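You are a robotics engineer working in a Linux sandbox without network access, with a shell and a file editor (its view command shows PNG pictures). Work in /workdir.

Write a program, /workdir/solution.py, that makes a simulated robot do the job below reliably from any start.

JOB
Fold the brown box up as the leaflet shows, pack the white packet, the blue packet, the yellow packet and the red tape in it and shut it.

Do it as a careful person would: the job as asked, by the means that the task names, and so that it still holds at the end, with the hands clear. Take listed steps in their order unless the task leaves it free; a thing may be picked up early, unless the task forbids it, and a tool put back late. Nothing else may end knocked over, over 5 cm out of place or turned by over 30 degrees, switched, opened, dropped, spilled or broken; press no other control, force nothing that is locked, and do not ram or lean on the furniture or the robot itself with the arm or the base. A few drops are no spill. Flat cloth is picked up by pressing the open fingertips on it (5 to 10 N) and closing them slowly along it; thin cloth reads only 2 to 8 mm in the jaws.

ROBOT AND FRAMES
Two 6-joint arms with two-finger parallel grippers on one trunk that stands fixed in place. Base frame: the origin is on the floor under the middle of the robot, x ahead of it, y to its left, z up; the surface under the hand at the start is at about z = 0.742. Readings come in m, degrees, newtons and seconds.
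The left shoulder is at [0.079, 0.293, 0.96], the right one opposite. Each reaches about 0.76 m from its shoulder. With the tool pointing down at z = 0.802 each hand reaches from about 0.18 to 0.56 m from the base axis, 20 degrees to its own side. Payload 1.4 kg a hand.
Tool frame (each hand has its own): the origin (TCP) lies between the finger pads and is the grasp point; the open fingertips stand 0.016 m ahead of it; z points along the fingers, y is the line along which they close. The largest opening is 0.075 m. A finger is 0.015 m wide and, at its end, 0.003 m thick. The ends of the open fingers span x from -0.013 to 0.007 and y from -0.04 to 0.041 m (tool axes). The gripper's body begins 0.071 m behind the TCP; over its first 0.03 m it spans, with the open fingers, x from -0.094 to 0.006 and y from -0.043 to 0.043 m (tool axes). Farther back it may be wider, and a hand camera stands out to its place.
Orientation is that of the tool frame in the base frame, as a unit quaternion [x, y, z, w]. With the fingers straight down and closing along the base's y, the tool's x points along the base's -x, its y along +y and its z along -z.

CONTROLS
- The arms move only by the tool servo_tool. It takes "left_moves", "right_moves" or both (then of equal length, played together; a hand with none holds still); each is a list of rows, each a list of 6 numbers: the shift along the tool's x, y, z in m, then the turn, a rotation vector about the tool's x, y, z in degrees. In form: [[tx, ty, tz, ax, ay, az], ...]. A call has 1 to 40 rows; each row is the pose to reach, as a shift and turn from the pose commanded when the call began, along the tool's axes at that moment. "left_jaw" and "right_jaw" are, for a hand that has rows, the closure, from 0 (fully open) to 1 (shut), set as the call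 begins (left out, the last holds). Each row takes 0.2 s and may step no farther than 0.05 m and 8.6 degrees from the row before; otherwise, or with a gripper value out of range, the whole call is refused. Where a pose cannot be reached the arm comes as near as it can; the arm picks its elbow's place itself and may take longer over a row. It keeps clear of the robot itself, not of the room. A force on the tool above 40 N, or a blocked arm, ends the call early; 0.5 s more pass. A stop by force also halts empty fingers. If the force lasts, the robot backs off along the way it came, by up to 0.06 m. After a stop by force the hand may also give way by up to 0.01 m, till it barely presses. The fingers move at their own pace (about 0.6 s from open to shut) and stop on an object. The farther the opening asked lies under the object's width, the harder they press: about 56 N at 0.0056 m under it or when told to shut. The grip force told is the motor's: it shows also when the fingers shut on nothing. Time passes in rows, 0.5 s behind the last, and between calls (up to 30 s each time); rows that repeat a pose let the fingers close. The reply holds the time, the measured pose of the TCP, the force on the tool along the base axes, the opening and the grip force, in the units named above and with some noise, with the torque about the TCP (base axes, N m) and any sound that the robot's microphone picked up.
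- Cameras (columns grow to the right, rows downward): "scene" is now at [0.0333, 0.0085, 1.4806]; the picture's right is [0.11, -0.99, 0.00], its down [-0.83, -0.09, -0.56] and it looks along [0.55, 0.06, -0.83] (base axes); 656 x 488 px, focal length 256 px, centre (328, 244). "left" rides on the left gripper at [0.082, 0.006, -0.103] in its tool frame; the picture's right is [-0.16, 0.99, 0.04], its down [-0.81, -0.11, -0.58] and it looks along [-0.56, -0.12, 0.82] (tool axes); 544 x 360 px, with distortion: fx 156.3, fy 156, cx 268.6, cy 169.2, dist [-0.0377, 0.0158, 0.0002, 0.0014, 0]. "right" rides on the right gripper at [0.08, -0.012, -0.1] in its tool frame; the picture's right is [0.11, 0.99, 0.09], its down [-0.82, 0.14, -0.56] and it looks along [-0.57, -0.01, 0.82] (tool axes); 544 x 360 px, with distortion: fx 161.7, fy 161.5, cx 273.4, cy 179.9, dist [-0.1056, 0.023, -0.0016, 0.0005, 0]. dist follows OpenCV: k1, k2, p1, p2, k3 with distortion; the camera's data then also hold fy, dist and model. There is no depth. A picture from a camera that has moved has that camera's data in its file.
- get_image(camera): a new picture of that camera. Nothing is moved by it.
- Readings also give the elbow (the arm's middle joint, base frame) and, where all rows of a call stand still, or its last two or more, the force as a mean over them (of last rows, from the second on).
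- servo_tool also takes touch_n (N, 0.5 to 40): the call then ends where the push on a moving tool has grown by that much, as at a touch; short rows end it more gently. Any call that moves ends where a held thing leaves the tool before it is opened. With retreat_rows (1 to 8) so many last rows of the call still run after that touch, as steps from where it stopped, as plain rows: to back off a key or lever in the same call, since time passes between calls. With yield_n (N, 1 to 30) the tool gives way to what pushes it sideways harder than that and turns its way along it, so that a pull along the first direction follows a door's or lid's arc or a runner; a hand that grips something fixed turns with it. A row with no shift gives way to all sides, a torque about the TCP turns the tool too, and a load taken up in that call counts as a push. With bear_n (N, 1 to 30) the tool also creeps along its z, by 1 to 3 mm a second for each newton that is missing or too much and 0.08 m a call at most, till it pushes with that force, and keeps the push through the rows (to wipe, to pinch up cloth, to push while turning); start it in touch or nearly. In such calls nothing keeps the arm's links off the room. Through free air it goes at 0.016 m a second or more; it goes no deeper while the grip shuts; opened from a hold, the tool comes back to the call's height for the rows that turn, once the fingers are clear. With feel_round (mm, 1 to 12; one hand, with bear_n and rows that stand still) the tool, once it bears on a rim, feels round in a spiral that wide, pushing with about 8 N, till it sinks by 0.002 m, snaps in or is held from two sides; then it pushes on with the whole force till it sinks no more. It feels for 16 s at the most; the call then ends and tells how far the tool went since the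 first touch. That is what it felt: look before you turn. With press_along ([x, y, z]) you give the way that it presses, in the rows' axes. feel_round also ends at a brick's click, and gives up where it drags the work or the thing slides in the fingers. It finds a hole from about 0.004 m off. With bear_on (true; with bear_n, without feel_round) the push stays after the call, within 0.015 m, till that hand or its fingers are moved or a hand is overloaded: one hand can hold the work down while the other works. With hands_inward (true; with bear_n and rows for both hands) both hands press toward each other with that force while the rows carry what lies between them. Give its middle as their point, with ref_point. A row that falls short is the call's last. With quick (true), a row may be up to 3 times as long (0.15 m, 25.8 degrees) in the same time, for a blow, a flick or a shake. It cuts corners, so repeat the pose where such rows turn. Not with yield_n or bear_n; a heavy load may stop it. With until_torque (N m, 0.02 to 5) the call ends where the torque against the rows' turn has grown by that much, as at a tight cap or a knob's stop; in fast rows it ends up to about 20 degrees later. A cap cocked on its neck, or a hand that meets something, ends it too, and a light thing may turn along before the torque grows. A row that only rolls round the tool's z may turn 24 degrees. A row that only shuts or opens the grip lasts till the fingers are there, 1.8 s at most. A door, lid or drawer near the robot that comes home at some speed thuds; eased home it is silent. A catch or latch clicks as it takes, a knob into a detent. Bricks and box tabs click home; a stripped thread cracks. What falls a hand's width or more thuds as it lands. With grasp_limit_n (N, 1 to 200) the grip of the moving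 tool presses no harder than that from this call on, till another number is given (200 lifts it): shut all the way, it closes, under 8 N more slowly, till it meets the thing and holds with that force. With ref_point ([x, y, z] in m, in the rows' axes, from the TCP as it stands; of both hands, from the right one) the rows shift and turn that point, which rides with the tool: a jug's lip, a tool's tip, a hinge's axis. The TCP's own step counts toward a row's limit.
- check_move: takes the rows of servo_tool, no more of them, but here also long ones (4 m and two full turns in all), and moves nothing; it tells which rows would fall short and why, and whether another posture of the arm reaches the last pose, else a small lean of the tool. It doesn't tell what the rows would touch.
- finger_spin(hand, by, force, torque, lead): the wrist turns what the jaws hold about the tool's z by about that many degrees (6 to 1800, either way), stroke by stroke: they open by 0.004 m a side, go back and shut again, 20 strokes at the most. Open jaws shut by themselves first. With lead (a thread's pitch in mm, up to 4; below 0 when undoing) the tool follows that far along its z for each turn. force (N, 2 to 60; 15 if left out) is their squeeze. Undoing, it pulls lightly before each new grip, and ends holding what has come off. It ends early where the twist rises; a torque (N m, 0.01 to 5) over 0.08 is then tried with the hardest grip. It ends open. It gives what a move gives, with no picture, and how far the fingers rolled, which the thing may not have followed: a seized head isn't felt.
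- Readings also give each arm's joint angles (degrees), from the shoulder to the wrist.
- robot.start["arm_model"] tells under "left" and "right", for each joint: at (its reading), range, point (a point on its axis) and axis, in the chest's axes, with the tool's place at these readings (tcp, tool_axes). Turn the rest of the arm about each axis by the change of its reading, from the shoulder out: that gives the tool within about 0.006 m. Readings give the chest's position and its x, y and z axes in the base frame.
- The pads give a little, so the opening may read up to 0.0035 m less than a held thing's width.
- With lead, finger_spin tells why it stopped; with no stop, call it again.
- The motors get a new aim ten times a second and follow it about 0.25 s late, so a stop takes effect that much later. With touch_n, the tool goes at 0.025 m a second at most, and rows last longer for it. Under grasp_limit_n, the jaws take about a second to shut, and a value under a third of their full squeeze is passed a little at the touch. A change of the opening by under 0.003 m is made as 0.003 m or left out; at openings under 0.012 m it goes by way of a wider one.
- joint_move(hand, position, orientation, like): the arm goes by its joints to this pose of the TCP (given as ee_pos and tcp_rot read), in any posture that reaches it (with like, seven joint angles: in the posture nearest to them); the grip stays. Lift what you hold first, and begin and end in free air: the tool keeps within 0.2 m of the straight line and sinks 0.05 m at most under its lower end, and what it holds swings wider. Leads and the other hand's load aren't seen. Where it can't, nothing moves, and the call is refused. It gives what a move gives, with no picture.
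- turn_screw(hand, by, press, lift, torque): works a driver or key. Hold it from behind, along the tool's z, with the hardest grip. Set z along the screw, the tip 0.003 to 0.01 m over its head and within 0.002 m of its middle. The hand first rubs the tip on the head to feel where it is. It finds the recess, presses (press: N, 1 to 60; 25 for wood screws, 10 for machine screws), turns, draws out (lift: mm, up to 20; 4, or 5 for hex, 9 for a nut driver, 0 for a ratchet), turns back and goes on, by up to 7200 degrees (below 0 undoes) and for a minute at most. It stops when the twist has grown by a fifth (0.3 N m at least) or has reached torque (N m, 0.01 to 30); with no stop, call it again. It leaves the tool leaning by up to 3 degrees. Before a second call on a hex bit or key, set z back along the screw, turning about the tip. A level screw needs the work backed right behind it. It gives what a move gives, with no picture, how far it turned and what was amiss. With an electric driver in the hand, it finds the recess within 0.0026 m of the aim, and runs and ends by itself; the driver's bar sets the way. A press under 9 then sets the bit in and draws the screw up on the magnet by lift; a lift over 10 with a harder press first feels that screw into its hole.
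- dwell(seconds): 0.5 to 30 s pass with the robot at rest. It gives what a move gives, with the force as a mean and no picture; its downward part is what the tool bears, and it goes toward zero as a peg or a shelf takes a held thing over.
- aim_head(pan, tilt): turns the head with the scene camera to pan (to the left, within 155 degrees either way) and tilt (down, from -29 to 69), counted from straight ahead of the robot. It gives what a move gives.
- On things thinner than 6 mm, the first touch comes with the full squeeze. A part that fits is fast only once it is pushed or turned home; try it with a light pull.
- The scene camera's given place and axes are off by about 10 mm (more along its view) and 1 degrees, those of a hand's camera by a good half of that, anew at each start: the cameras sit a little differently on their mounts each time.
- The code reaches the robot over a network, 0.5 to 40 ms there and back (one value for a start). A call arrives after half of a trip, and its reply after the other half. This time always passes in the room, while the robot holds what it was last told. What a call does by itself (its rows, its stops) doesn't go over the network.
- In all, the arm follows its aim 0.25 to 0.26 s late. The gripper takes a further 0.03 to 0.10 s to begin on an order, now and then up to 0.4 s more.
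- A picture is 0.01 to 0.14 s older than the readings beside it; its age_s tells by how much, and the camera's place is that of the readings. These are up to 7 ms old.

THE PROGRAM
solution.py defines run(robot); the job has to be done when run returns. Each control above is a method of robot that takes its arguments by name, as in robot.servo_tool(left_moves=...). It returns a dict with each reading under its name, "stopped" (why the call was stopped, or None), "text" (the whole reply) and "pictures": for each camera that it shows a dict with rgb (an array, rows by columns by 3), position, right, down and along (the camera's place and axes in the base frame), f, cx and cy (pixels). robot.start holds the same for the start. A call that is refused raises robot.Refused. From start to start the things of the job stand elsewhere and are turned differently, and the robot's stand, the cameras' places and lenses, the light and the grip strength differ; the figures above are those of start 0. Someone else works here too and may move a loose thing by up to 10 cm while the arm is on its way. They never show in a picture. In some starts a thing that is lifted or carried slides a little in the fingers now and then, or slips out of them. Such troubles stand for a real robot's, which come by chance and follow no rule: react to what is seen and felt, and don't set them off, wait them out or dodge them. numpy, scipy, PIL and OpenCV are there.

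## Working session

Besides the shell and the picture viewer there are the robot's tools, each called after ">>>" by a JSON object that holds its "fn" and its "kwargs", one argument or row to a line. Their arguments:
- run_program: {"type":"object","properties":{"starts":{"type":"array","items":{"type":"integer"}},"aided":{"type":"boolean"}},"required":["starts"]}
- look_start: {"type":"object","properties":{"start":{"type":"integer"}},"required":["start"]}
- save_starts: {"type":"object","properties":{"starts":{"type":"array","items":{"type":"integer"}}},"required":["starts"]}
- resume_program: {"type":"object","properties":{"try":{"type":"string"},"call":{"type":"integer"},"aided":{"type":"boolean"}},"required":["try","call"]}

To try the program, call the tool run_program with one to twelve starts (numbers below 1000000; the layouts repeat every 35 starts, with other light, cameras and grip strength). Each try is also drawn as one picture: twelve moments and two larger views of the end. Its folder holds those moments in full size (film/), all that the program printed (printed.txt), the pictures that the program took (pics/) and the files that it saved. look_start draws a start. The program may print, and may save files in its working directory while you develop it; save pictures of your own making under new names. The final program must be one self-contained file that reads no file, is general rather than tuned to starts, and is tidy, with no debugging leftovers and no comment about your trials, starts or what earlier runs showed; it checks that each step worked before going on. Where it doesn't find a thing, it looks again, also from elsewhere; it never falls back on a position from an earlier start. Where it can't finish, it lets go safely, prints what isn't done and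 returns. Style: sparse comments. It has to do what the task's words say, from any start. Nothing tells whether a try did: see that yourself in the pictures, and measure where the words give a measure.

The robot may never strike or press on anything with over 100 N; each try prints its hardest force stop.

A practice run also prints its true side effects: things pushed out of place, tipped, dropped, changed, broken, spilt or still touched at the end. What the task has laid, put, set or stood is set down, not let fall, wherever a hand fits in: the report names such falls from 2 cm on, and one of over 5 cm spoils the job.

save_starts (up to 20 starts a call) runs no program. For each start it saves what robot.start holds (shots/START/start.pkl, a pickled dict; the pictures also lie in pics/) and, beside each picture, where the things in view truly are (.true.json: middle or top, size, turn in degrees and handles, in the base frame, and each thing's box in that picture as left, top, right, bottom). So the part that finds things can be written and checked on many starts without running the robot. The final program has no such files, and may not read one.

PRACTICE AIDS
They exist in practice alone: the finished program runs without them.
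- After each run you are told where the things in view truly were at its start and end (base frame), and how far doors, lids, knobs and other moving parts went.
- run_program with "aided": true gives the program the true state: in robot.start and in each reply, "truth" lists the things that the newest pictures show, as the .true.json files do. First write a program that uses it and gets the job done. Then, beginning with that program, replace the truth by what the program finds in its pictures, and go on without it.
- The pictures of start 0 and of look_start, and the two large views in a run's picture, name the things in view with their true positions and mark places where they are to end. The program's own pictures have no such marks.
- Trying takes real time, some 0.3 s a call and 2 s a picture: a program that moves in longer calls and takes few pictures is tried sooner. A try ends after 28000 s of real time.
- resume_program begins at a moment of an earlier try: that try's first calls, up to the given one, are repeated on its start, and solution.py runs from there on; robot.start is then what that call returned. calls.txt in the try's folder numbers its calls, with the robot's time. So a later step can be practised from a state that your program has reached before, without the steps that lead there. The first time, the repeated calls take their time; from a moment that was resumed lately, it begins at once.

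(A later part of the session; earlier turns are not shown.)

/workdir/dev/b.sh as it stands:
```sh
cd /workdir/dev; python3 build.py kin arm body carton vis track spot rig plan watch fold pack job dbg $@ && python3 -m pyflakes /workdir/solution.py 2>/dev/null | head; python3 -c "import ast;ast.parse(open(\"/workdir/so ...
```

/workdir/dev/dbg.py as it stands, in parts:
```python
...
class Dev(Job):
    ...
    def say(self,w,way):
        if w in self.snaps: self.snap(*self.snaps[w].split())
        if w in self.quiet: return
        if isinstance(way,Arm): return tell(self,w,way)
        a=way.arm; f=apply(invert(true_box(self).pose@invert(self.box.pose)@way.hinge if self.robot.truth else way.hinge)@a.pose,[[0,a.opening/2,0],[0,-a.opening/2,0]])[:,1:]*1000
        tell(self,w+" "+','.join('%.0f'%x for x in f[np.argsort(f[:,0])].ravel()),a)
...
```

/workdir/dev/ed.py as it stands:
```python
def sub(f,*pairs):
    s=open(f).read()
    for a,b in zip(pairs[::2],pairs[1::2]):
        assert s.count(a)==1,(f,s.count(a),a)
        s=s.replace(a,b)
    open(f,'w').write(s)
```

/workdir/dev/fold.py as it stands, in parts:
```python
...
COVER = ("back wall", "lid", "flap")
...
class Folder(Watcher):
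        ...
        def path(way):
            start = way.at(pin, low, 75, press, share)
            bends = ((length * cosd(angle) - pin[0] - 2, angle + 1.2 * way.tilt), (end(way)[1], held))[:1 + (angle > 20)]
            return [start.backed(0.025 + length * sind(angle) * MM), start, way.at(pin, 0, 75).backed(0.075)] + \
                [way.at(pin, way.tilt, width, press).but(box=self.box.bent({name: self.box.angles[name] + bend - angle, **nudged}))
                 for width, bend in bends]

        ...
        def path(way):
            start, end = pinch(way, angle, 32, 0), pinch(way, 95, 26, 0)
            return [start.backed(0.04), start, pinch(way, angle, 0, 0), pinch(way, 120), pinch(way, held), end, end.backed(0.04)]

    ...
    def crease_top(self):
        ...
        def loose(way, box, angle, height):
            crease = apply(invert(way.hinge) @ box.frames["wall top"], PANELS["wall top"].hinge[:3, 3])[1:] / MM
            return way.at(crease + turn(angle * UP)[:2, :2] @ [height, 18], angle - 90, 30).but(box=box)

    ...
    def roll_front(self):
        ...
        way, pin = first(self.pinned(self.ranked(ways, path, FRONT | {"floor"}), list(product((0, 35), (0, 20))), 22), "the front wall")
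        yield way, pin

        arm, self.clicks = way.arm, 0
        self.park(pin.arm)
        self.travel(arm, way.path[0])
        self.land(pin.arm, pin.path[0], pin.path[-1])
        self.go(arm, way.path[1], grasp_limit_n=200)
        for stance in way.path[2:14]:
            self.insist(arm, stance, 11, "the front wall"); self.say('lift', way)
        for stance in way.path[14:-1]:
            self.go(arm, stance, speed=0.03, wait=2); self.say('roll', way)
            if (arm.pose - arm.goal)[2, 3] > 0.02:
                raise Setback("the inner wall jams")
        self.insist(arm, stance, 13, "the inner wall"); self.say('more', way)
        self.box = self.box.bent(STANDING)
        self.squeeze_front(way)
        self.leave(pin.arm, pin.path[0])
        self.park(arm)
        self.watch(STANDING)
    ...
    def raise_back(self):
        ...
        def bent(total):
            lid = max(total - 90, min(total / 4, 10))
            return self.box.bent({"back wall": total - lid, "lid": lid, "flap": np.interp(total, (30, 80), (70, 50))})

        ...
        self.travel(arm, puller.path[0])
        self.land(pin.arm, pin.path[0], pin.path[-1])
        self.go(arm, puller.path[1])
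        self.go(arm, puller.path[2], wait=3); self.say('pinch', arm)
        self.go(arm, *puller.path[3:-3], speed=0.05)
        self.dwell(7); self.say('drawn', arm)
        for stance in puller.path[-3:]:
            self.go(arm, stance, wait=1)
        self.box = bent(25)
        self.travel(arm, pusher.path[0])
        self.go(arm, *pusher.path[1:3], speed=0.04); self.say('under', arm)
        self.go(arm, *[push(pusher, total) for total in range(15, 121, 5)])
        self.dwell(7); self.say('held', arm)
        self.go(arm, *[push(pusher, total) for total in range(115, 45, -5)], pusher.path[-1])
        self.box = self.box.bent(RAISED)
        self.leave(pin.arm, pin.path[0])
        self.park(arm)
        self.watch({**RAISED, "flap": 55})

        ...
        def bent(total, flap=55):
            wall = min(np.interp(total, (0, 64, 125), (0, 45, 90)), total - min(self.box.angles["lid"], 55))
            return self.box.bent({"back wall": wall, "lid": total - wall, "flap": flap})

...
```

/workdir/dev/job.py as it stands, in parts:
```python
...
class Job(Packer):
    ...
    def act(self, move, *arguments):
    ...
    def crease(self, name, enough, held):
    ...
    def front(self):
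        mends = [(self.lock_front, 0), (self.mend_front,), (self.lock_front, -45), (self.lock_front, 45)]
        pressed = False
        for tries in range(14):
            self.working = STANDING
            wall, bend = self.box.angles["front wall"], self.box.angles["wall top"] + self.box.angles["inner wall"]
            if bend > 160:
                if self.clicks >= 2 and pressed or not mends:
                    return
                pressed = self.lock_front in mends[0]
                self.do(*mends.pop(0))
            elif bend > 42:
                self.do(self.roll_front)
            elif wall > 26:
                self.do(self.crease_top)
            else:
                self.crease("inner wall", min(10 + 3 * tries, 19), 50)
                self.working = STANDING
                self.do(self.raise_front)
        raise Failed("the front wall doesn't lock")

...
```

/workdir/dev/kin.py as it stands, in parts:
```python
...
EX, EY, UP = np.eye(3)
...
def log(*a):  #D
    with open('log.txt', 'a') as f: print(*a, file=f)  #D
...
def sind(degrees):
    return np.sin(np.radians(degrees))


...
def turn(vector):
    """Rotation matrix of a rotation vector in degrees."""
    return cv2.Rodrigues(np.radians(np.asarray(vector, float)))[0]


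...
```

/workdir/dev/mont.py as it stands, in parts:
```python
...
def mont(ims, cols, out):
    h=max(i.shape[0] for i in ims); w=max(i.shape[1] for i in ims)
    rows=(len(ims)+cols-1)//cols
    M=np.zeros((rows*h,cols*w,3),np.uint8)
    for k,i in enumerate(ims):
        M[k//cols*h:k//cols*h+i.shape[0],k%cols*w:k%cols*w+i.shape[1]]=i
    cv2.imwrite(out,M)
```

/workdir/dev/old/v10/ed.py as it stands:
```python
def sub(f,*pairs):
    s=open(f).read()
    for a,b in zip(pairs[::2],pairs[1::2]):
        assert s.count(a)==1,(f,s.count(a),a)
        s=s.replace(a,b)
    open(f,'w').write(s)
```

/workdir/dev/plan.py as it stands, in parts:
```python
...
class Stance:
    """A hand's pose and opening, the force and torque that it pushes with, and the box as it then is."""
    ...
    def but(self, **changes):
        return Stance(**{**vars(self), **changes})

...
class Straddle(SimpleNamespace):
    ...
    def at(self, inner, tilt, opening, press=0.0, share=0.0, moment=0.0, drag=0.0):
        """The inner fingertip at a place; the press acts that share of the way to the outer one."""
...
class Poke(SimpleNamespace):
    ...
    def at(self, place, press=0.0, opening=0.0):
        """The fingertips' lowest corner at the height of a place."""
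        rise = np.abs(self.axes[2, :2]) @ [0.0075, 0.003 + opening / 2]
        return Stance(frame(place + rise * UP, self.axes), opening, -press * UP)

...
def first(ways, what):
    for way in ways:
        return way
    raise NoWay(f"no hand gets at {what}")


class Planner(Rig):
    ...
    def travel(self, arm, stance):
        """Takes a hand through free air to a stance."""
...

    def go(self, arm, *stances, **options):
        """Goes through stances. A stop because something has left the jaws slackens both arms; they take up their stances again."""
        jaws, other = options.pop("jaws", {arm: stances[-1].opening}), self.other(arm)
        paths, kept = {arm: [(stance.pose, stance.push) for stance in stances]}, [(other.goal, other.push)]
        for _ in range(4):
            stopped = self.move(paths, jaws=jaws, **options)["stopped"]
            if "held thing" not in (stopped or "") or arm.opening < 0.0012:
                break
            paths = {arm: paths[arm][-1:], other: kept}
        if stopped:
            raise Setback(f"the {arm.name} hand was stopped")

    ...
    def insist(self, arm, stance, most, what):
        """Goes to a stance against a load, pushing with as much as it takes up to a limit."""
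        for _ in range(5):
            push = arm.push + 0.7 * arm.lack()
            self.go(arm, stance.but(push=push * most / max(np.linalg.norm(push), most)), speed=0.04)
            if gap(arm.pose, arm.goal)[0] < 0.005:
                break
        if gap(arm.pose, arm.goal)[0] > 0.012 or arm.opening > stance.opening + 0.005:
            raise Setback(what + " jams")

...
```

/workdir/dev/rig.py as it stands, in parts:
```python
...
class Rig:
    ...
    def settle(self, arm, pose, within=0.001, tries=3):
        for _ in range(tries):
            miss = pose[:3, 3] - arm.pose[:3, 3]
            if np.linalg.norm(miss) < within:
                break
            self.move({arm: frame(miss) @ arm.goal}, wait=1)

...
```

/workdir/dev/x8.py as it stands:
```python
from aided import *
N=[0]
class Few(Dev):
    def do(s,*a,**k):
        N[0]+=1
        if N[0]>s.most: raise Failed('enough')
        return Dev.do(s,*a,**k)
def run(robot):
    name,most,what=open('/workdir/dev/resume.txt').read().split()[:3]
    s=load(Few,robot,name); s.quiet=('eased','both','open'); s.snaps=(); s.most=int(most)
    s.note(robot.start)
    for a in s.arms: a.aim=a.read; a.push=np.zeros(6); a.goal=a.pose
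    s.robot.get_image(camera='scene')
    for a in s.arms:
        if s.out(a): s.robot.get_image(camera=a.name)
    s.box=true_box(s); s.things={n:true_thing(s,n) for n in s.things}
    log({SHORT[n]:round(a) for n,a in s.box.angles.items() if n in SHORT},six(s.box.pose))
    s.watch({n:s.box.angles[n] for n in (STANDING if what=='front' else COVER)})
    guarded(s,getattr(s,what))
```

>>> {"fn": "resume_program", "kwargs": {
  "try": "121_start736",
  "call": 413,
  "aided": true
}}

```text
start 736: the program ran to its end; ended at 900 s after 31 calls; force stops 0; side effects: none; picture: runs/124_start736/film.png
truly, at the start (base frame, m): brown box middle [0.445, -0.046, 0.732], turned 166.0 degrees; white packet middle [0.323, 0.156, 0.741], turned 63.0 degrees; brown box inside top [0.444, -0.047, 0.733], turned 166.0 degrees; blue packet middle [0.55, 0.216, 0.741], turned 174.0 degrees; yellow packet middle [0.647, 0.23, 0.74], turned -1.0 degrees; red tape middle [0.444, 0.199, 0.74], turned 42.0 degrees; brown box right back ear middle [0.302, -0.136, 0.732], turned to 0.0 degrees (shut 90.0, open 0.0); brown box right side middle [0.331, -0.018, 0.732], turned to 0.0 degrees (shut 90.0, open 0.0); brown box right front ear middle [0.36, 0.101, 0.732], turned to -0.0 degrees (shut 90.0, open 0.0); brown box back wall middle [0.416, -0.164, 0.732], turned to -0.0 degrees (shut 90.0, open 0.0); large buffing wheel middle [0.27, 0.316, 0.737], turned -61.0 degrees; knurled nut middle [0.423, 0.333, 0.738], turned 130.0 degrees; brown box inner wall middle [0.487, 0.129, 0.732], turned to -0.0 degrees (shut 90.0, open 0.0); brown box right lid wing middle [0.283, -0.256, 0.732], turned to 0.0 degrees (shut 90.0, open 0.0); brown box wall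 top middle [0.481, 0.101, 0.732], turned to -0.0 degrees (shut 90.0, open 0.0); small buffing wheel middle [0.371, 0.394, 0.737], turned -57.0 degrees
truly, at the end (base frame, m): brown box middle [0.405, -0.172, 0.732], turned 168.0 degrees; white packet middle [0.323, 0.156, 0.741], turned 63.0 degrees; brown box inside top [0.405, -0.174, 0.733], turned 168.0 degrees; blue packet middle [0.55, 0.216, 0.741], turned 174.0 degrees; yellow packet middle [0.647, 0.23, 0.74], turned -1.0 degrees; red tape middle [0.444, 0.199, 0.74], turned 42.0 degrees; brown box inner wall middle [0.438, -0.017, 0.772], turned to 1.8 degrees (shut 90.0, open 0.0); brown box wall top middle [0.435, -0.028, 0.746], turned to 53.8 degrees (shut 90.0, open 0.0); brown box front wall middle [0.43, -0.053, 0.737], turned to 12.4 degrees (shut 90.0, open 0.0); brown box right front ear middle [0.358, -0.066, 0.763], turned to 88.0 degrees (shut 90.0, open 0.0); brown box left front ear middle [0.491, -0.094, 0.762], turned to 87.9 degrees (shut 90.0, open 0.0); brown box right side middle [0.31, -0.152, 0.757], turned to 78.0 degrees (shut 90.0, open 0.0); brown box left side middle [0.5, -0.192, 0.757], turned to 78.6 degrees (shut 90.0, open 0.0); brown box right back ear middle [0.318, -0.25, 0.763], turned to 89.0 degrees (shut 90.0, open 0.0); brown box left back ear middle [0.453, -0.277, 0.762], turned to 91.8 degrees (shut 90.0, open 0.0); brown box lid flap middle [0.333, -0.516, 0.732], turned to 0.0 degrees (shut 90.0, open 0.0)
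truly, parts that move: brown box right back ear turns from 90 (shut) to 0 (open) degrees: 0 at the start, 0 to 89.3 on the way, 89 at the end; brown box right side turns from 90 (shut) to 0 (open) degrees: 0 at the start, 0 to 78 on the way, 78 at the end; brown box right front ear turns from 90 (shut) to 0 (open) degrees: -0 at the start, -0 to 93.9 on the way, 88 at the end; brown box back wall turns from 90 (shut) to 0 (open) degrees: -0 at the start, -0.2 to 0.3 on the way, -0.1 at the end; brown box inner wall turns from 90 (shut) to 0 (open) degrees: -0 at the start, -2.1 to 6.5 on the way, 1.8 at the end; brown box right lid wing turns from 90 (shut) to 0 (open) degrees: 0 at the start, 0 to 0 on the way, 0 at the end; brown box wall top turns from 90 (shut) to 0 (open) degrees: -0 at the start, -0 to 93.4 on the way, 53.8 at the end; brown box front wall turns from 90 (shut) to 0 (open) degrees: 10.4 at the start, -0 to 88.3 on the way, 12.4 at the end
```

```bash
cd /workdir/runs; cut -c1-130 124_*/log.txt
```

```text
{'fw': 39, 'top': 32, 'in': 3, 'bw': 0, 'lid': 0, 'flap': 0, 'Rs': 78, 'RFe': 88, 'RBe': 89, 'Rw': 0, 'Ls': 79, 'LFe': 88, 'LBe': 
  291 see2 0.82 fw=38/39 top=34/32 in=1/3
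291 crease_top l(0,0,-10,5)1.0
  297 around 47,38,71,21: l 1,-132,30 e-4,-7,0 F-4,0,-1 o29.8 | box416,-142/168 B=550,216,741/174 LBe=92 LFe=88 Ls=79 R=444,199,74
  298 clamp 55,38,55,38: l -3,-129,38 e-3,-5,-1 F-1,1,-1 |
  299 flat 77,1,77,1: l 7,-150,1 e7,-5,-1 F-1,1,26 |
  300 bend 107,0,107,0: l 5,-151,0 e5,-4,-4 F2,-0,19 | box409,-171/168 fw=35 top=33
  301 held 107,1,107,1: l 5,-151,1 e5,-4,-4 F1,1,19 |
  302 back 110,0,110,0: l 4,-154,0 e4,-7,-4 F4,-1,3 | top=32
  306 see2 0.85 moved1,52/-0 fw=36/35 top=26/32 in=7/3
306 crease_top l(0,0,-10,5)1.0
  309 around 27,38,51,20: l 0,-134,29 e0,-0,0 F3,-0,1 o30.0 | top=31
  310 clamp 39,33,41,32: l -0,-128,33 e-0,-2,-5 F-1,-0,-1 o2.4 | box406,-178/168 in=-1 top=19
  311 flat 48,4,50,2: l 7,-143,3 e7,2,1 F2,0,28 o2.5 | box405,-171/168 fw=2 in=-2 top=44
  312 bend 48,3,50,3: l 4,-141,3 e4,6,-1 F1,0,20 o2.2 | box405,-173/169 fw=0 in=1 top=93
  313 held 48,3,50,3: l 4,-141,3 e4,6,-1 F-0,0,21 o2.2 |
  314 back 52,3,54,3: l 2,-147,3 e2,-1,-1 F-4,1,3 o2.2 | box405,-171/168 in=2 top=75
  318 see2 0.85 fw=11/12 top=61/54 in=-4/2
END 318 Failed('enough') {} [('guarded', 2573), ('front', 2338), ('do', 2588)]
```

```bash
cd /workdir/runs; cat > ../dev/t15.py <<'EOF'
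import glob,re,sys
n=0
for f in sorted(glob.glob('/workdir/runs/*/log.txt'),key=lambda f:int(f[14:].split('_')[0])):
    if int(f[14:].split('_')[0])<int(sys.argv[1]): continue
    L=open(f).read().split('\n'); cur=None; last=''
    for l in L:
        if re.match(r'\d+ \w+|DONE|END',l):
            if cur:
                n+=1; t='\n'.join(cur)
                if 'held thing' in t or 'jams' in t or 'etback' in t:
                    ys=[int(y) for y in re.findall(r'box\d+,(-?\d+)',t)]; first=re.search(r'(\d+) roll ',t)
                    print(f[14:].replace('_start',' ')[:7],' '.join(re.findall(r'(?:top|in)=-?\d+/(-?\d+)',prev)),[int(c)-int(first[1]) if first else c for c in re.findall(r'# (\d+) .*held thing',t)],ys and max(ys)-min(ys),'jam'*('jams' in t),'click'*('click' in t),end='| ')
            cur=[l] if ' roll_front' in l else None
            if cur: prev=last
        elif cur: cur.append(l)
        if ' see' in l: last=l
print(n)
EOF
python3 ../dev/t15.py 95
```

```text
095 39/  [14, 15] 0  | 097 39/  [] 0 jam | 100 159  [] 0 jam | 101 197 51 7 [] 0 jam | 101 181 49 8 [] 0 jam | 101 181 50 13 [] 1 jam | 103 226 55 5 [12] 0  | 103 239 54 5 [] 0 jam | 105 265 51 8 [] 0 jam | 105 260 53 6 [] 0 jam | 105 272 53 5 [] 0 jam | 107 496 49 7 [] 0 jam | 107 500 51 8 [] 0 jam | 107 500 51 12 [] [] jam | 107 500 49 12 [] 0 jam | 107 500 51 17 [] 0 jam | 112 218 50 6 [] 0 jam | 119 646 51 7 [13] 0 jam | 119 646 26 [] 0 jam | 120 598 54 5 [] 0 jam | 120 609 55 6 [11] 2  click| 120 614 54 6 [] 0 jam | 120 610 54 5 [] 0 jam | 120 595 54 6 [] 0 jam | 120 599 54 1 [] 0 jam | 123 736 50 5 [-7, -1] 30  | 104
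```

```bash
cd /workdir/dev; cat > e_.py <<'EOF'
from ed import sub
sub('plan.py', 'def go(self, arm, *stances, **options):', 'def go(self, arm, *stances, tries=4, **options):',
'''        for _ in range(4):
            stopped =''', '''        for _ in range(tries):
            stopped =''',
'''max(np.linalg.norm(push), most)), speed=0.04)''', '''max(np.linalg.norm(push), most)), speed=0.04, tries=1)''')
sub('fold.py', '''        for stance in way.path[2:14]:
''', '''        for stance in way.path[2:14]:
            if stance.opening < 0.07:
                self.go(arm, Stance(arm.goal, stance.opening, arm.push), wait=1, tries=1)
''',
'''            return way.at(crease + turn(angle * UP)[:2, :2] @ [height, 18], angle - 90, 30).but(box=box)''',
'''            aside = max(18, 9 + 60 * sind(box.angles["front wall"] + box.crease("inner wall")[2] - angle))
            return way.at(crease + turn(angle * UP)[:2, :2] @ [height, aside], angle - 90, aside + 12).but(box=box)''')
sub('job.py','for tries in range(14):','for tries in range(24):')
EOF
python3 e_.py; bash b.sh aided x8;  echo 122_start736/287 1 front > resume.txt; cd ../runs/121_start751; grep "get_image\|dwell" calls.txt | awk '$2>1400 {printf "%s:%d:%s ", $1,$2,substr($4,1,1)}'; grep -v "^ " ../122_start751/log.txt | tail -14 | cut -c1-100
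```

```text
658:1403:g 659:1403:g 661:1407:g 677:1437:g 678:1437:g 681:1474:g 682:1474:g 695:1498:g 696:1498:g 699:1515:g 700:1515:g 712:1540:g 713:1540:g 722:1556:g 723:1557:g 726:1570:g 727:1570:g 741:1599:g 742:1599:g 744:1608:g 745:1608:g 759:1633:g 760:1633:g 768:1665:d 775:1690:d 779:1701:g 780:1701:g 657 stroke flap 97 r(36,180,-12,30)0.7
672 stroke flap 97 r(36,180,-12,26)0.8
687 carry white packet  l()1.0 l(180,0,0)1.0
705 carry yellow packet  l()0.5 l(0,34,34)0.9
722 drag  l(0,0,0,90)1.0 [452.8  49.8 157.5]
730 fetch
730 carry red tape slots r()0.3 r(300,0,0)1.0
749 carry white packet slots l()0.9 l(180,0,0)1.0
765 carry yellow packet slots r()0.3 r(270,34,34)0.2
783 raise_back r(0,180,0,42)0.1 r(-40,0,180,0)0.5 l(30,0,-20)0.4
805 slide blue packet l(62,90,0)0.2
816 carry blue packet slots r()0.5 r(180,34,34)0.5
837 shut r(-36,0,180,0)1.0 l(35,15,180,0)1.0 l(25,10,180,0)1.0
DONE 884 1880.5
```

>>> {"fn": "resume_program", "kwargs": {
  "try": "121_start736",
  "call": 301,
  "aided": true
}}

```text
start 736: the program ran to its end; ended at 728 s after 49 calls; force stops 0; side effects: none; picture: runs/125_start736/film.png
truly, at the start (base frame, m): brown box middle [0.445, -0.046, 0.732], turned 166.0 degrees; white packet middle [0.323, 0.156, 0.741], turned 63.0 degrees; brown box inside top [0.444, -0.047, 0.733], turned 166.0 degrees; blue packet middle [0.55, 0.216, 0.741], turned 174.0 degrees; yellow packet middle [0.647, 0.23, 0.74], turned -1.0 degrees; red tape middle [0.444, 0.199, 0.74], turned 42.0 degrees; brown box right back ear middle [0.302, -0.136, 0.732], turned to 0.0 degrees (shut 90.0, open 0.0); brown box right side middle [0.331, -0.018, 0.732], turned to 0.0 degrees (shut 90.0, open 0.0); brown box right front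 ear middle [0.36, 0.101, 0.732], turned to -0.0 degrees (shut 90.0, open 0.0); brown box back wall middle [0.416, -0.164, 0.732], turned to -0.0 degrees (shut 90.0, open 0.0); large buffing wheel middle [0.27, 0.316, 0.737], turned -61.0 degrees; knurled nut middle [0.423, 0.333, 0.738], turned 130.0 degrees; brown box inner wall middle [0.487, 0.129, 0.732], turned to -0.0 degrees (shut 90.0, open 0.0); brown box right lid wing middle [0.283, -0.256, 0.732], turned to 0.0 degrees (shut 90.0, open 0.0); brown box wall top middle [0.481, 0.101, 0.732], turned to -0.0 degrees (shut 90.0, open 0.0); small buffing wheel middle [0.371, 0.394, 0.737], turned -57.0 degrees
truly, at the end (base frame, m): brown box middle [0.437, -0.063, 0.732], turned 166.0 degrees; white packet middle [0.323, 0.156, 0.741], turned 63.0 degrees; blue packet middle [0.55, 0.216, 0.741], turned 174.0 degrees; yellow packet middle [0.647, 0.23, 0.74], turned -1.0 degrees; red tape middle [0.444, 0.199, 0.74], turned 42.0 degrees; brown box right side middle [0.346, -0.041, 0.757], turned to 85.0 degrees (shut 90.0, open 0.0); brown box right back ear middle [0.352, -0.138, 0.759], turned to 89.3 degrees (shut 90.0, open 0.0); brown box right front ear middle [0.396, 0.044, 0.76], turned to 88.4 degrees (shut 90.0, open 0.0); brown box back wall middle [0.408, -0.182, 0.732], turned to -0.0 degrees (shut 90.0, open 0.0); brown box left back ear middle [0.479, -0.168, 0.759], turned to 92.1 degrees (shut 90.0, open 0.0); brown box inner wall middle [0.465, 0.052, 0.802], turned to 6.4 degrees (shut 90.0, open 0.0); brown box front wall middle [0.463, 0.046, 0.752], turned to 52.2 degrees (shut 90.0, open 0.0); brown box wall top middle [0.467, 0.061, 0.775], turned to 50.6 degrees (shut 90.0, open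 0.0); brown box left side middle [0.528, -0.085, 0.757], turned to 85.1 degrees (shut 90.0, open 0.0); brown box left front ear middle [0.522, 0.014, 0.76], turned to 88.3 degrees (shut 90.0, open 0.0); brown box right lid wing middle [0.276, -0.274, 0.732], turned to 0.0 degrees (shut 90.0, open 0.0)
truly, parts that move: brown box right back ear turns from 90 (shut) to 0 (open) degrees: 0 at the start, 0 to 89.3 on the way, 89.3 at the end; brown box right side turns from 90 (shut) to 0 (open) degrees: 0 at the start, 0 to 85 on the way, 85 at the end; brown box right front ear turns from 90 (shut) to 0 (open) degrees: -0 at the start, -0 to 107.4 on the way, 88.4 at the end; brown box back wall turns from 90 (shut) to 0 (open) degrees: -0 at the start, -0.2 to -0 on the way, -0 at the end; brown box inner wall turns from 90 (shut) to 0 (open) degrees: -0 at the start, -0 to 17.9 on the way, 6.4 at the end; brown box right lid wing turns from 90 (shut) to 0 (open) degrees: 0 at the start, 0 to 0 on the way, 0 at the end; brown box wall top turns from 90 (shut) to 0 (open) degrees: -0 at the start, -0 to 68 on the way, 50.6 at the end; brown box front wall turns from 90 (shut) to 0 (open) degrees: 10.4 at the start, 10.4 to 91.9 on the way, 52.2 at the end
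```

```bash
cd /workdir/runs; cut -c1-130 125_*/log.txt | tail -n +10
```

```text
  305 lift -47,94,5,40: l 26,-74,67 e1,0,1 F0,-5,0 o75.0 | RFe=89 fw=82
  307 lift -44,91,4,41: l 26,-75,66 e1,2,2 F3,-2,-0 o69.1 | LFe=91 RFe=92 fw=85 top=49
  309 lift -42,88,2,42: l 24,-75,65 e-1,3,4 F3,-2,1 o63.3 | LFe=94 RFe=95 fw=87 top=48
  313 lift -37,83,3,42: l 23,-78,63 e-2,3,3 F2,-1,0 o57.4 | in=6 top=50
  315 lift -32,79,3,42: l 23,-81,61 e-2,2,3 F1,-1,1 o51.4 | fw=86 top=52
  317 lift -28,75,4,42: l 23,-83,58 e-2,2,3 F-2,-2,-1 o45.4 | RFe=94 fw=85 top=54
  318 roll -26,71,1,44: l 23,-83,57 e-2,0,4 F-1,-2,0 o38.5 | LFe=96 RFe=97 Rs=79 fw=88 top=53
  319 roll -30,66,1,44: l 23,-80,55 e-2,2,5 F-0,-2,2 o38.5 | LFe=101 Ls=81 RFe=102 Rs=80 fw=90 in=8 top=60
  320 roll -33,62,2,46: l 23,-78,54 e-2,3,5 F-2,-1,3 o38.5 | box441,-48/166 LFe=106 Ls=83 RFe=107 Rs=83 fw=92 in=10 top=65
  321 roll -33,59,4,47: l 23,-79,53 e-2,3,8 F2,-1,6 o38.5 | Ls=84 in=14
  322 roll -34,57,4,49: l 23,-79,53 e-2,4,14 F2,-1,8 o38.5 | Rs=84 in=16 top=66
  323 roll -33,55,5,54: l 23,-80,55 e-2,3,22 F3,-3,10 o38.4 | Ls=85 Rs=85 in=18 top=67
  SETBACK the inner wall jams
  329 see3 0.62 moved-1,11/0 POSE!-1,-7/0 fw=66/52! top=14/51! in=38/6! Rs=85/85 RFe=98/88!?9 RBe=82/89 LFe=94/88
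  333 see1 0.79 moved2,6/1 fw=56/52 top=25/51! in=23/6! RFe=98/88!
  travel lacks 0.3 11 2 left [6.8 0.7]
  336 see2 0.71 fw=51/52 top=49/51 in=14/6 RFe=98/88!
END 336 Failed('enough') {} [('guarded', 2576), ('front', 2341), ('do', 2591)]
```

```bash
cd /workdir/dev; python3 - <<'EOF'
from ed import sub
sub('x8.py','''def run(robot):''','''    def back(s):
        s.working=COVER; s.snaps={'pinched':'right','pulled':'right scene'}; s.act(s.raise_back)
def run(robot):''')
EOF
sed -n '/def raise_back/,/def shut/p' fold.py | grep "say(" | cut -c1-150; bash b.sh aided x8;  echo 122_start751/783 1 back > resume.txt
```

```text
        self.go(arm, puller.path[2], wait=3); self.say('pinch', arm)
        self.dwell(7); self.say('drawn', arm)
        self.go(arm, *pusher.path[1:3], speed=0.04); self.say('under', arm)
        self.dwell(7); self.say('held', arm)
```

>>> {"fn": "resume_program", "kwargs": {
  "try": "121_start751",
  "call": 760,
  "aided": true
}}

```text
start 751: the program ran to its end; ended at 1706 s after 27 calls; force stops 2, the hardest at 40 N; side effects: none; picture: runs/126_start751/film.png
truly, at the start (base frame, m): brown box middle [0.315, -0.138, 0.736], turned 146.0 degrees; white packet middle [0.426, 0.205, 0.746], turned -108.0 degrees; brown box inside top [0.314, -0.14, 0.738], turned 146.0 degrees; blue packet middle [0.469, 0.127, 0.745], turned -112.0 degrees; yellow packet middle [0.369, 0.112, 0.745], turned 29.0 degrees; red tape middle [0.547, 0.008, 0.744], turned 51.0 degrees; brown box right front ear middle [0.287, 0.029, 0.736], turned to -0.0 degrees (shut 90.0, open 0.0); brown box inner wall middle [0.416, 0.01, 0.736], turned to 0.0 degrees (shut 90.0, open 0.0); brown box right side middle [0.218, -0.072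, 0.736], turned to 0.0 degrees (shut 90.0, open 0.0); brown box back wall middle [0.246, -0.239, 0.736], turned to -0.0 degrees (shut 90.0, open 0.0); brown box wall top middle [0.4, -0.014, 0.736], turned to -0.0 degrees (shut 90.0, open 0.0); brown box left side middle [0.411, -0.204, 0.736], turned to 0.0 degrees (shut 90.0, open 0.0); brown box front wall middle [0.384, -0.037, 0.736], turned to -0.0 degrees (shut 90.0, open 0.0); brown box right back ear middle [0.149, -0.173, 0.736], turned to 0.0 degrees (shut 90.0, open 0.0); brown box left back ear middle [0.343, -0.305, 0.736], turned to 0.0 degrees (shut 90.0, open 0.0); large buffing wheel middle [0.475, 0.294, 0.742], turned -151.0 degrees
truly, at the end (base frame, m): brown box middle [0.417, 0.073, 0.736], turned 165.0 degrees; white packet middle [0.232, -0.092, 0.746], turned 111.0 degrees; brown box inside top [0.416, 0.071, 0.738], turned 165.0 degrees; blue packet middle [0.638, -0.066, 0.745], turned 171.0 degrees; yellow packet middle [0.448, 0.042, 0.748], turned 88.0 degrees; red tape middle [0.373, 0.056, 0.747], turned 95.0 degrees; brown box right front ear middle [0.381, 0.179, 0.762], turned to 89.6 degrees (shut 90.0, open 0.0); brown box wall top middle [0.441, 0.163, 0.787], turned to 94.0 degrees (shut 90.0, open 0.0); brown box right side middle [0.328, 0.097, 0.762], turned to 89.9 degrees (shut 90.0, open 0.0); brown box inner wall middle [0.44, 0.16, 0.762], turned to 85.2 degrees (shut 90.0, open 0.0); brown box front wall middle [0.442, 0.167, 0.762], turned to 89.5 degrees (shut 90.0, open 0.0); brown box right back ear middle [0.332, 0.001, 0.762], turned to 93.8 degrees (shut 90.0, open 0.0); brown box left side middle [0.505, 0.049, 0.762], turned to 89.7 degrees (shut 90.0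, open 0.0); large buffing wheel middle [0.475, 0.294, 0.742], turned -151.0 degrees; brown box left back ear middle [0.453, -0.034, 0.762], turned to 88.3 degrees (shut 90.0, open 0.0); brown box back wall middle [0.385, -0.045, 0.738], turned to 3.5 degrees (shut 90.0, open 0.0)
truly, parts that move: brown box right front ear turns from 90 (shut) to 0 (open) degrees: -0 at the start, -27 to 150.4 on the way, 89.6 at the end; brown box inner wall turns from 90 (shut) to 0 (open) degrees: 0 at the start, 0 to 107.5 on the way, 85.2 at the end; brown box right side turns from 90 (shut) to 0 (open) degrees: 0 at the start, 0 to 147.7 on the way, 89.9 at the end; brown box back wall turns from 90 (shut) to 0 (open) degrees: -0 at the start, -0.2 to 7.2 on the way, 3.5 at the end; brown box wall top turns from 90 (shut) to 0 (open) degrees: -0 at the start, -0.2 to 98.1 on the way, 94 at the end; brown box left side turns from 90 (shut) to 0 (open) degrees: 0 at the start, 0 to 145.6 on the way, 89.7 at the end; brown box front wall turns from 90 (shut) to 0 (open) degrees: -0 at the start, -0.1 to 90.5 on the way, 89.5 at the end; brown box right back ear turns from 90 (shut) to 0 (open) degrees: 0 at the start, -27.3 to 156.7 on the way, 93.8 at the end
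```

```bash
cd /workdir/runs; cut -c1-150 126_*/log.txt; ls 126_*/my
```

```text
{'fw': 90, 'top': 94, 'in': 85, 'bw': 0, 'lid': 0, 'flap': 54, 'Rs': 90, 'RFe': 90, 'RBe': 90, 'Rw': 94, 'Ls': 90, 'LFe': 90, 'LBe': 88, 'Lw': 97} [41
  787 see2 0.79 bw=-1/0 lid=4 flap=54?19
  789 see3 0.76 bw=-3/0 lid=3/-0 flap=57/53
789 raise_back r(30,180,0,42)0.3 r(-34,0,180,0)0.3 l(30,0,-20)0.5
  796 pinch: r 32,341,15 e2,1,2 F-0,1,0 o2.1 | box416,73/165 B=638,-66,745/171 LFe=90 R=368,38,747/104 RBe=90 RFe=90 Rs=90 Rw=95 W=232,-92,746/111 Y=4
  798 drawn: r 31,264,178 e1,-2,4 F-0,-2,-3 o2.1 | box417,73/165 flap=56 lid=11
  803 under: r 1,334,12 e1,16,-4 F0,6,1 | flap=75 lid=-4
  805 held: r 1,41,149 e1,-23,36 F1,-2,4 | R=373,56,747/95 RBe=157 Rw=104 Y=448,42,748/88 flap=82 lid=123
  810 see2 0.67 bw=30/4! lid=24 flap=88
DONE 810 0ls: cannot access '126_*/my': No such file or directory
```

```bash
cd /workdir/runs/126_start751; ls film pics | tr '\n' ' '; cat calls.txt | tail -22 | tr '\n' ';'; rm -f /workdir/view/a.png; python3 - <<'EOF'
import sys,glob; sys.path.insert(0,'/workdir/dev')
import cv2; from mont import mont
fs=sorted(glob.glob('film/*.png'))[-9:]
ims=[cv2.resize(cv2.imread(f)[130:290,190:400],None,fx=2,fy=2,interpolation=cv2.INTER_CUBIC) for f in fs]
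for f,i in zip(fs,ims): cv2.putText(i,f[5:],(4,20),0,.6,(0,255,255),2)
mont(ims,3,'/workdir/view/a.png')
EOF
```

```text
film: 00_0s.png 01_62s.png 02_122s.png 03_182s.png 04_293s.png 05_466s.png 06_716s.png 07_945s.png 08_1165s.png 09_1363s.png 10_1633s.png 11_1706s.png  pics: 822_scene.json 822_scene.png 823_scene.json 823_scene.png 824_right.json 824_right.png 825_right.json 825_right.png 826_scene.json 826_scene.png 828_right.json 828_right.png 848_left.json 848_left.png 849_scene.json 849_scene.png 766 1637.9 s get_image;767 1645.2 s servo_tool;768 1649.2 s servo_tool;769 1650.8 s servo_tool;770 1651.7 s servo_tool;771 1654.0 s servo_tool;772 1655.2 s servo_tool;773 1656.7 s servo_tool;774 1661.8 s servo_tool;775 1669.3 s dwell;776 1670.5 s servo_tool;777 1671.6 s servo_tool;778 1672.9 s servo_tool;779 1677.3 s servo_tool;780 1679.9 s servo_tool;781 1687.4 s servo_tool;782 1694.9 s dwell;783 1700.3 s servo_tool;784 1702.8 s servo_tool;785 1706.0 s servo_tool;786 1706.0 s get_image;787 1706.0 s get_image;
```

View /workdir/view/a.png

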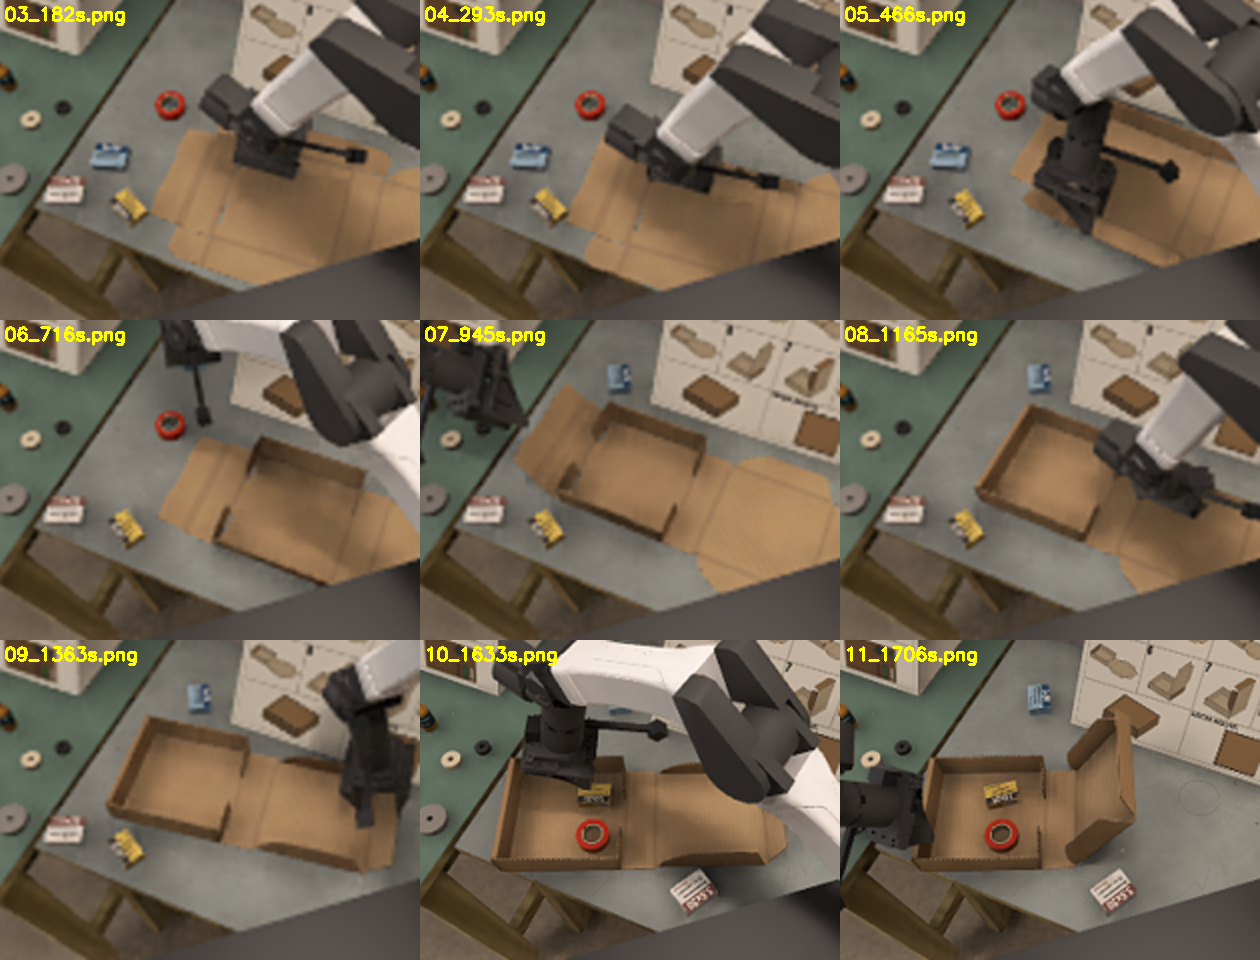

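```bash
cd /workdir/dev; python3 - <<'EOF'
from ed import sub
sub('x8.py',"{'pinched':'right','pulled':'right scene'}","{k:'scene' for k in ('drawn','let','ready','under','held')}")
sub('fold.py','''        self.box = bent(25)
        self.travel(arm, pusher.path[0])
''','''        self.box = bent(25); self.say('let', arm)
        self.travel(arm, pusher.path[0]); self.say('ready', arm)
''')
EOF
bash b.sh aided x8
```

```text
(no output)
```

>>> {"fn": "resume_program", "kwargs": {
  "try": "121_start751",
  "call": 760,
  "aided": true
}}

```text
start 751: the program ran to its end; ended at 1707 s after 32 calls; force stops 0; side effects: none; picture: runs/127_start751/film.png
truly, at the start (base frame, m): brown box middle [0.315, -0.138, 0.736], turned 146.0 degrees; white packet middle [0.426, 0.205, 0.746], turned -108.0 degrees; brown box inside top [0.314, -0.14, 0.738], turned 146.0 degrees; blue packet middle [0.469, 0.127, 0.745], turned -112.0 degrees; yellow packet middle [0.369, 0.112, 0.745], turned 29.0 degrees; red tape middle [0.547, 0.008, 0.744], turned 51.0 degrees; brown box right front ear middle [0.287, 0.029, 0.736], turned to -0.0 degrees (shut 90.0, open 0.0); brown box inner wall middle [0.416, 0.01, 0.736], turned to 0.0 degrees (shut 90.0, open 0.0); brown box right side middle [0.218, -0.072, 0.736], turned to 0.0 degrees (shut 90.0, open 0.0); brown box back wall middle [0.246, -0.239, 0.736], turned to -0.0 degrees (shut 90.0, open 0.0); brown box wall top middle [0.4, -0.014, 0.736], turned to -0.0 degrees (shut 90.0, open 0.0); brown box left side middle [0.411, -0.204, 0.736], turned to 0.0 degrees (shut 90.0, open 0.0); brown box front wall middle [0.384, -0.037, 0.736], turned to -0.0 degrees (shut 90.0, open 0.0); brown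 box right back ear middle [0.149, -0.173, 0.736], turned to 0.0 degrees (shut 90.0, open 0.0); brown box left back ear middle [0.343, -0.305, 0.736], turned to 0.0 degrees (shut 90.0, open 0.0); large buffing wheel middle [0.475, 0.294, 0.742], turned -151.0 degrees
truly, at the end (base frame, m): brown box middle [0.417, 0.073, 0.736], turned 165.0 degrees; white packet middle [0.232, -0.092, 0.746], turned 111.0 degrees; brown box inside top [0.416, 0.071, 0.738], turned 165.0 degrees; blue packet middle [0.638, -0.066, 0.745], turned 171.0 degrees; yellow packet middle [0.448, 0.042, 0.748], turned 89.0 degrees; red tape middle [0.373, 0.056, 0.747], turned 95.0 degrees; brown box right front ear middle [0.381, 0.179, 0.762], turned to 89.6 degrees (shut 90.0, open 0.0); brown box wall top middle [0.441, 0.163, 0.787], turned to 94.0 degrees (shut 90.0, open 0.0); brown box right side middle [0.328, 0.097, 0.762], turned to 89.9 degrees (shut 90.0, open 0.0); brown box inner wall middle [0.44, 0.159, 0.762], turned to 85.2 degrees (shut 90.0, open 0.0); brown box front wall middle [0.442, 0.166, 0.762], turned to 89.5 degrees (shut 90.0, open 0.0); brown box right back ear middle [0.332, 0.001, 0.762], turned to 93.9 degrees (shut 90.0, open 0.0); brown box left side middle [0.505, 0.049, 0.762], turned to 89.7 degrees (shut 90.0, open 0.0); large buffing wheel middle [0.475, 0.294, 0.742], turned -151.0 degrees; brown box left back ear middle [0.453, -0.034, 0.762], turned to 88.3 degrees (shut 90.0, open 0.0); brown box back wall middle [0.385, -0.045, 0.738], turned to 3.5 degrees (shut 90.0, open 0.0)
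truly, parts that move: brown box right front ear turns from 90 (shut) to 0 (open) degrees: -0 at the start, -0 to 89.6 on the way, 89.6 at the end; brown box inner wall turns from 90 (shut) to 0 (open) degrees: 0 at the start, 0 to 85.2 on the way, 85.2 at the end; brown box right side turns from 90 (shut) to 0 (open) degrees: 0 at the start, 0 to 90 on the way, 89.9 at the end; brown box back wall turns from 90 (shut) to 0 (open) degrees: -0 at the start, -0 to 34.6 on the way, 3.5 at the end; brown box wall top turns from 90 (shut) to 0 (open) degrees: -0 at the start, -0 to 94 on the way, 94 at the end; brown box left side turns from 90 (shut) to 0 (open) degrees: 0 at the start, 0 to 89.7 on the way, 89.7 at the end; brown box front wall turns from 90 (shut) to 0 (open) degrees: -0 at the start, -0 to 89.5 on the way, 89.5 at the end; brown box right back ear turns from 90 (shut) to 0 (open) degrees: 0 at the start, 0 to 156.8 on the way, 93.9 at the end
```

```bash
cd /workdir/runs/127_start751; cut -c1-150 log.txt | tail -n +6; rm -f /workdir/view/a.png; python3 - <<'EOF'
import sys,glob; sys.path.insert(0,'/workdir/dev')
import cv2; from mont import mont
fs=sorted(glob.glob('my/*.png'))
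ims=[cv2.resize(cv2.imread(f)[130:290,230:440],None,fx=2,fy=2,interpolation=cv2.INTER_CUBIC) for f in fs]
mont(ims,3,'/workdir/view/a.png')
EOF
cd ..; grep -h -A4 "^[0-9]* raise_back" 119_*/log.txt 120_*/log.txt 122_*/log.txt | grep -v pinch | sed 's/[RWBY]=[^ ]*//g; s/box[^ ]*//; s/ l(.*//; s/^ *[0-9]* //' | grep -v "held\|#" | cut -c1-62 | tr '\n' ' ' | sed 's/-- /\n/g; s/  */ /g'
```

```text
  799 drawn: r 31,265,178 e1,-1,5 F-0,-1,-3 o2.1 | box417,73/165 R=368,37,747/104 bw=34 flap=55 lid=11
  803 let: r 29,258,216 e-1,-0,3 F1,2,0 o30.1 | LBe=88 bw=7
  805 ready: r 0,365,59 e0,-1,2 F-0,1,0 | flap=54 lid=-3
  807 under: r 1,334,11 e1,16,-5 F-2,6,1 | flap=76 lid=-4
  810 held: r 2,41,149 e2,-23,36 F2,-2,5 | Lw=114 R=373,56,747/95 RBe=157 Rw=104 Y=448,42,748/89 flap=80 lid=124
  815 see2 0.69 bw=27/4! lid=28 flap=84
DONE 815 0
raise_back r(0,180,0,42)0.1 r(-34,0,180,0)0.1 drawn: r 1,267,173 e1,1,-1 F0,-1,-3 o2.0 | bw=34 lid=11 under: r 1,332,11 e1,14,-5 F-1,6,0 | Rw=95 bw=5 lid=-4 
raise_back r(0,180,15,60)1.0 r(-40,15,180,40)0.8 drawn: r -0,204,221 e-0,-1,1 F1,-0,-3 o2.0 | flap=52 lid=10 under: r 41,320,20 e1,2,1 F-0,1,1 | flap=59 lid=-3 
raise_back r(0,180,15,42)0.7 r(-40,0,180,40)0.7 drawn: r 1,266,176 e1,1,0 F0,-0,-3 o1.9 | lid=11 under: r 39,335,16 e-1,18,-6 F1,8,-0 | flap=66 lid=-4 
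raise_back r(0,180,0,42)0.2 r(-34,0,180,0)0.2 drawn: r 3,266,173 e3,-0,-1 F1,-1,-4 o2.0 | lid=11 under: r -0,332,11 e-0,14,-5 F-0,6,-1 | flap=72 lid=-4 
raise_back r(0,180,0,42)0.1 r(-40,0,180,0)0.2 drawn: r 1,266,173 e1,-0,-1 F1,-1,-2 o2.2 | flap=58 lid=11 under: r -0,330,15 e-0,13,-8 F-0,7,1 | flap=65 lid=-3 
raise_back r(0,180,30,60)1.0 r(-34,0,180,0)0.1 drawn: r -4,216,233 e-4,4,9 F0,1,-1 | bw=15 flap=54 lid=40 under: r 2,318,14 e2,-1,-2 F0,0,1 | LBe=89 
raise_back r(0,180,0,42)0.5 r(-40,0,180,0)0.6 drawn: r 1,269,174 e1,1,0 F1,-1,-3 o2.0 | flap=51 lid=11 under: r -1,332,14 e-1,15,-8 F0,7,0 | flap=65 lid=-3 
raise_back r(0,180,30,60)1.0 r(-40,15,180,40)0.8 drawn: r 2,205,218 e2,2,-3 F-1,-0,-4 o2.0 | flap=56 lid=10 under: r 39,319,19 e-1,2,-0 F-1,1,-0 | flap=60 lid=-3 
raise_back r(-30,180,30,60)0.9 r(-40,0,180,0)1.0 drawn: r -28,205,221 e2,1,-1 F1,0,-2 o2.2 | RBe=86 Rs=89 in=8 under: r -0,317,22 e-0,0,-0 F-1,0,-0 | flap=53 lid=2 
raise_back r(30,180,15,60)0.8 r(-40,15,180,40)0.8 drawn: r 29,204,220 e-1,0,-0 F1,1,-3 o2.1 | lid=10 under: r 39,319,19 e-1,1,-0 F-1,1,-1 | flap=58 lid=-3 
raise_back r(0,180,30,60)1.0 r(-40,0,180,40)0.9 drawn: r -1,202,221 e-1,-1,0 F1,-0,-3 o2.0 | flap=56 lid=10 under: r 40,319,22 e-0,2,-0 F-0,1,-1 | flap=57 lid=-3 
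raise_back r(0,180,15,60)1.0 r(-40,15,180,40)0.8 drawn: r 1,204,220 e1,1,0 F1,0,-3 o2.1 | flap=57 lid=10 under: r 39,322,20 e-1,4,0 F-2,1,-0 | flap=62 lid=-3 
raise_back r(0,180,30,60)1.0 r(-40,0,180,40)0.9 drawn: r 0,202,220 e0,-0,-1 F1,0,-3 o2.1 | lid=11 under: r 40,318,22 e0,1,-1 F-1,1,0 | flap=57 lid=-2 
raise_back r(0,180,15,60)1.0 r(-40,15,180,40)0.8 drawn: r 1,206,220 e1,0,-0 F1,-0,-3 o2.0 | flap=50 lid=10 under: r 40,320,19 e-0,3,-0 F-1,2,-1 | flap=60 lid=-3 
raise_back r(30,180,15,60)0.9 r(-40,15,180,40)0.8 drawn: r 30,207,219 e0,2,-1 F1,-1,-4 o2.0 | flap=54 lid=10 under: r 39,319,19 e-1,2,0 F-1,2,-0 | flap=61 lid=-3 
raise_back r(0,180,30,60)1.0 r(-40,15,180,40)0.8 drawn: r 2,204,221 e2,0,-0 F1,-0,-4 o2.2 | lid=10 under: r 40,318,20 e-0,1,0 F0,-1,0 | flap=56 lid=-3 
raise_back r(-30,180,15,50)1.0 r(-40,0,180,0)1.0 drawn: r -29,238,199 e1,-1,2 F1,-1,-3 o2.1 | lid=11 under: r -1,330,21 e-1,13,-2 F1,7,-0 | flap=64 lid=-4 
raise_back r(0,180,30,60)1.0 r(-40,15,180,40)0.8 drawn: r 1,203,221 e1,1,-0 F1,-1,-3 o2.1 | lid=10 under: r 40,319,20 e-0,1,0 F-1,1,-1 | flap=56 lid=-3 
raise_back r(0,180,15,42)0.7 r(-40,0,180,40)0.5 drawn: r -2,267,176 e-2,2,1 F1,-0,-2 o1.9 | lid=11 under: r 39,335,15 e-1,18,-8 F1,9,0 | flap=66 lid=-4 
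raise_back r(0,180,30,60)1.0 r(-40,0,180,0)1.0 drawn: r 2,204,219 e2,2,-2 F1,-1,-3 o1.9 | flap=58 lid=11 under: r -0,318,22 e-0,1,-1 F-2,2,-1 | flap=55 lid=-2 
raise_back r(0,180,0,42)0.1 r(-40,0,180,0)0.5 drawn: r 2,267,174 e2,1,0 F-0,-2,-2 o2.1 | lid=11 under: r 1,332,13 e1,15,-9 F-2,7,0 | flap=66 lid=-4 
```

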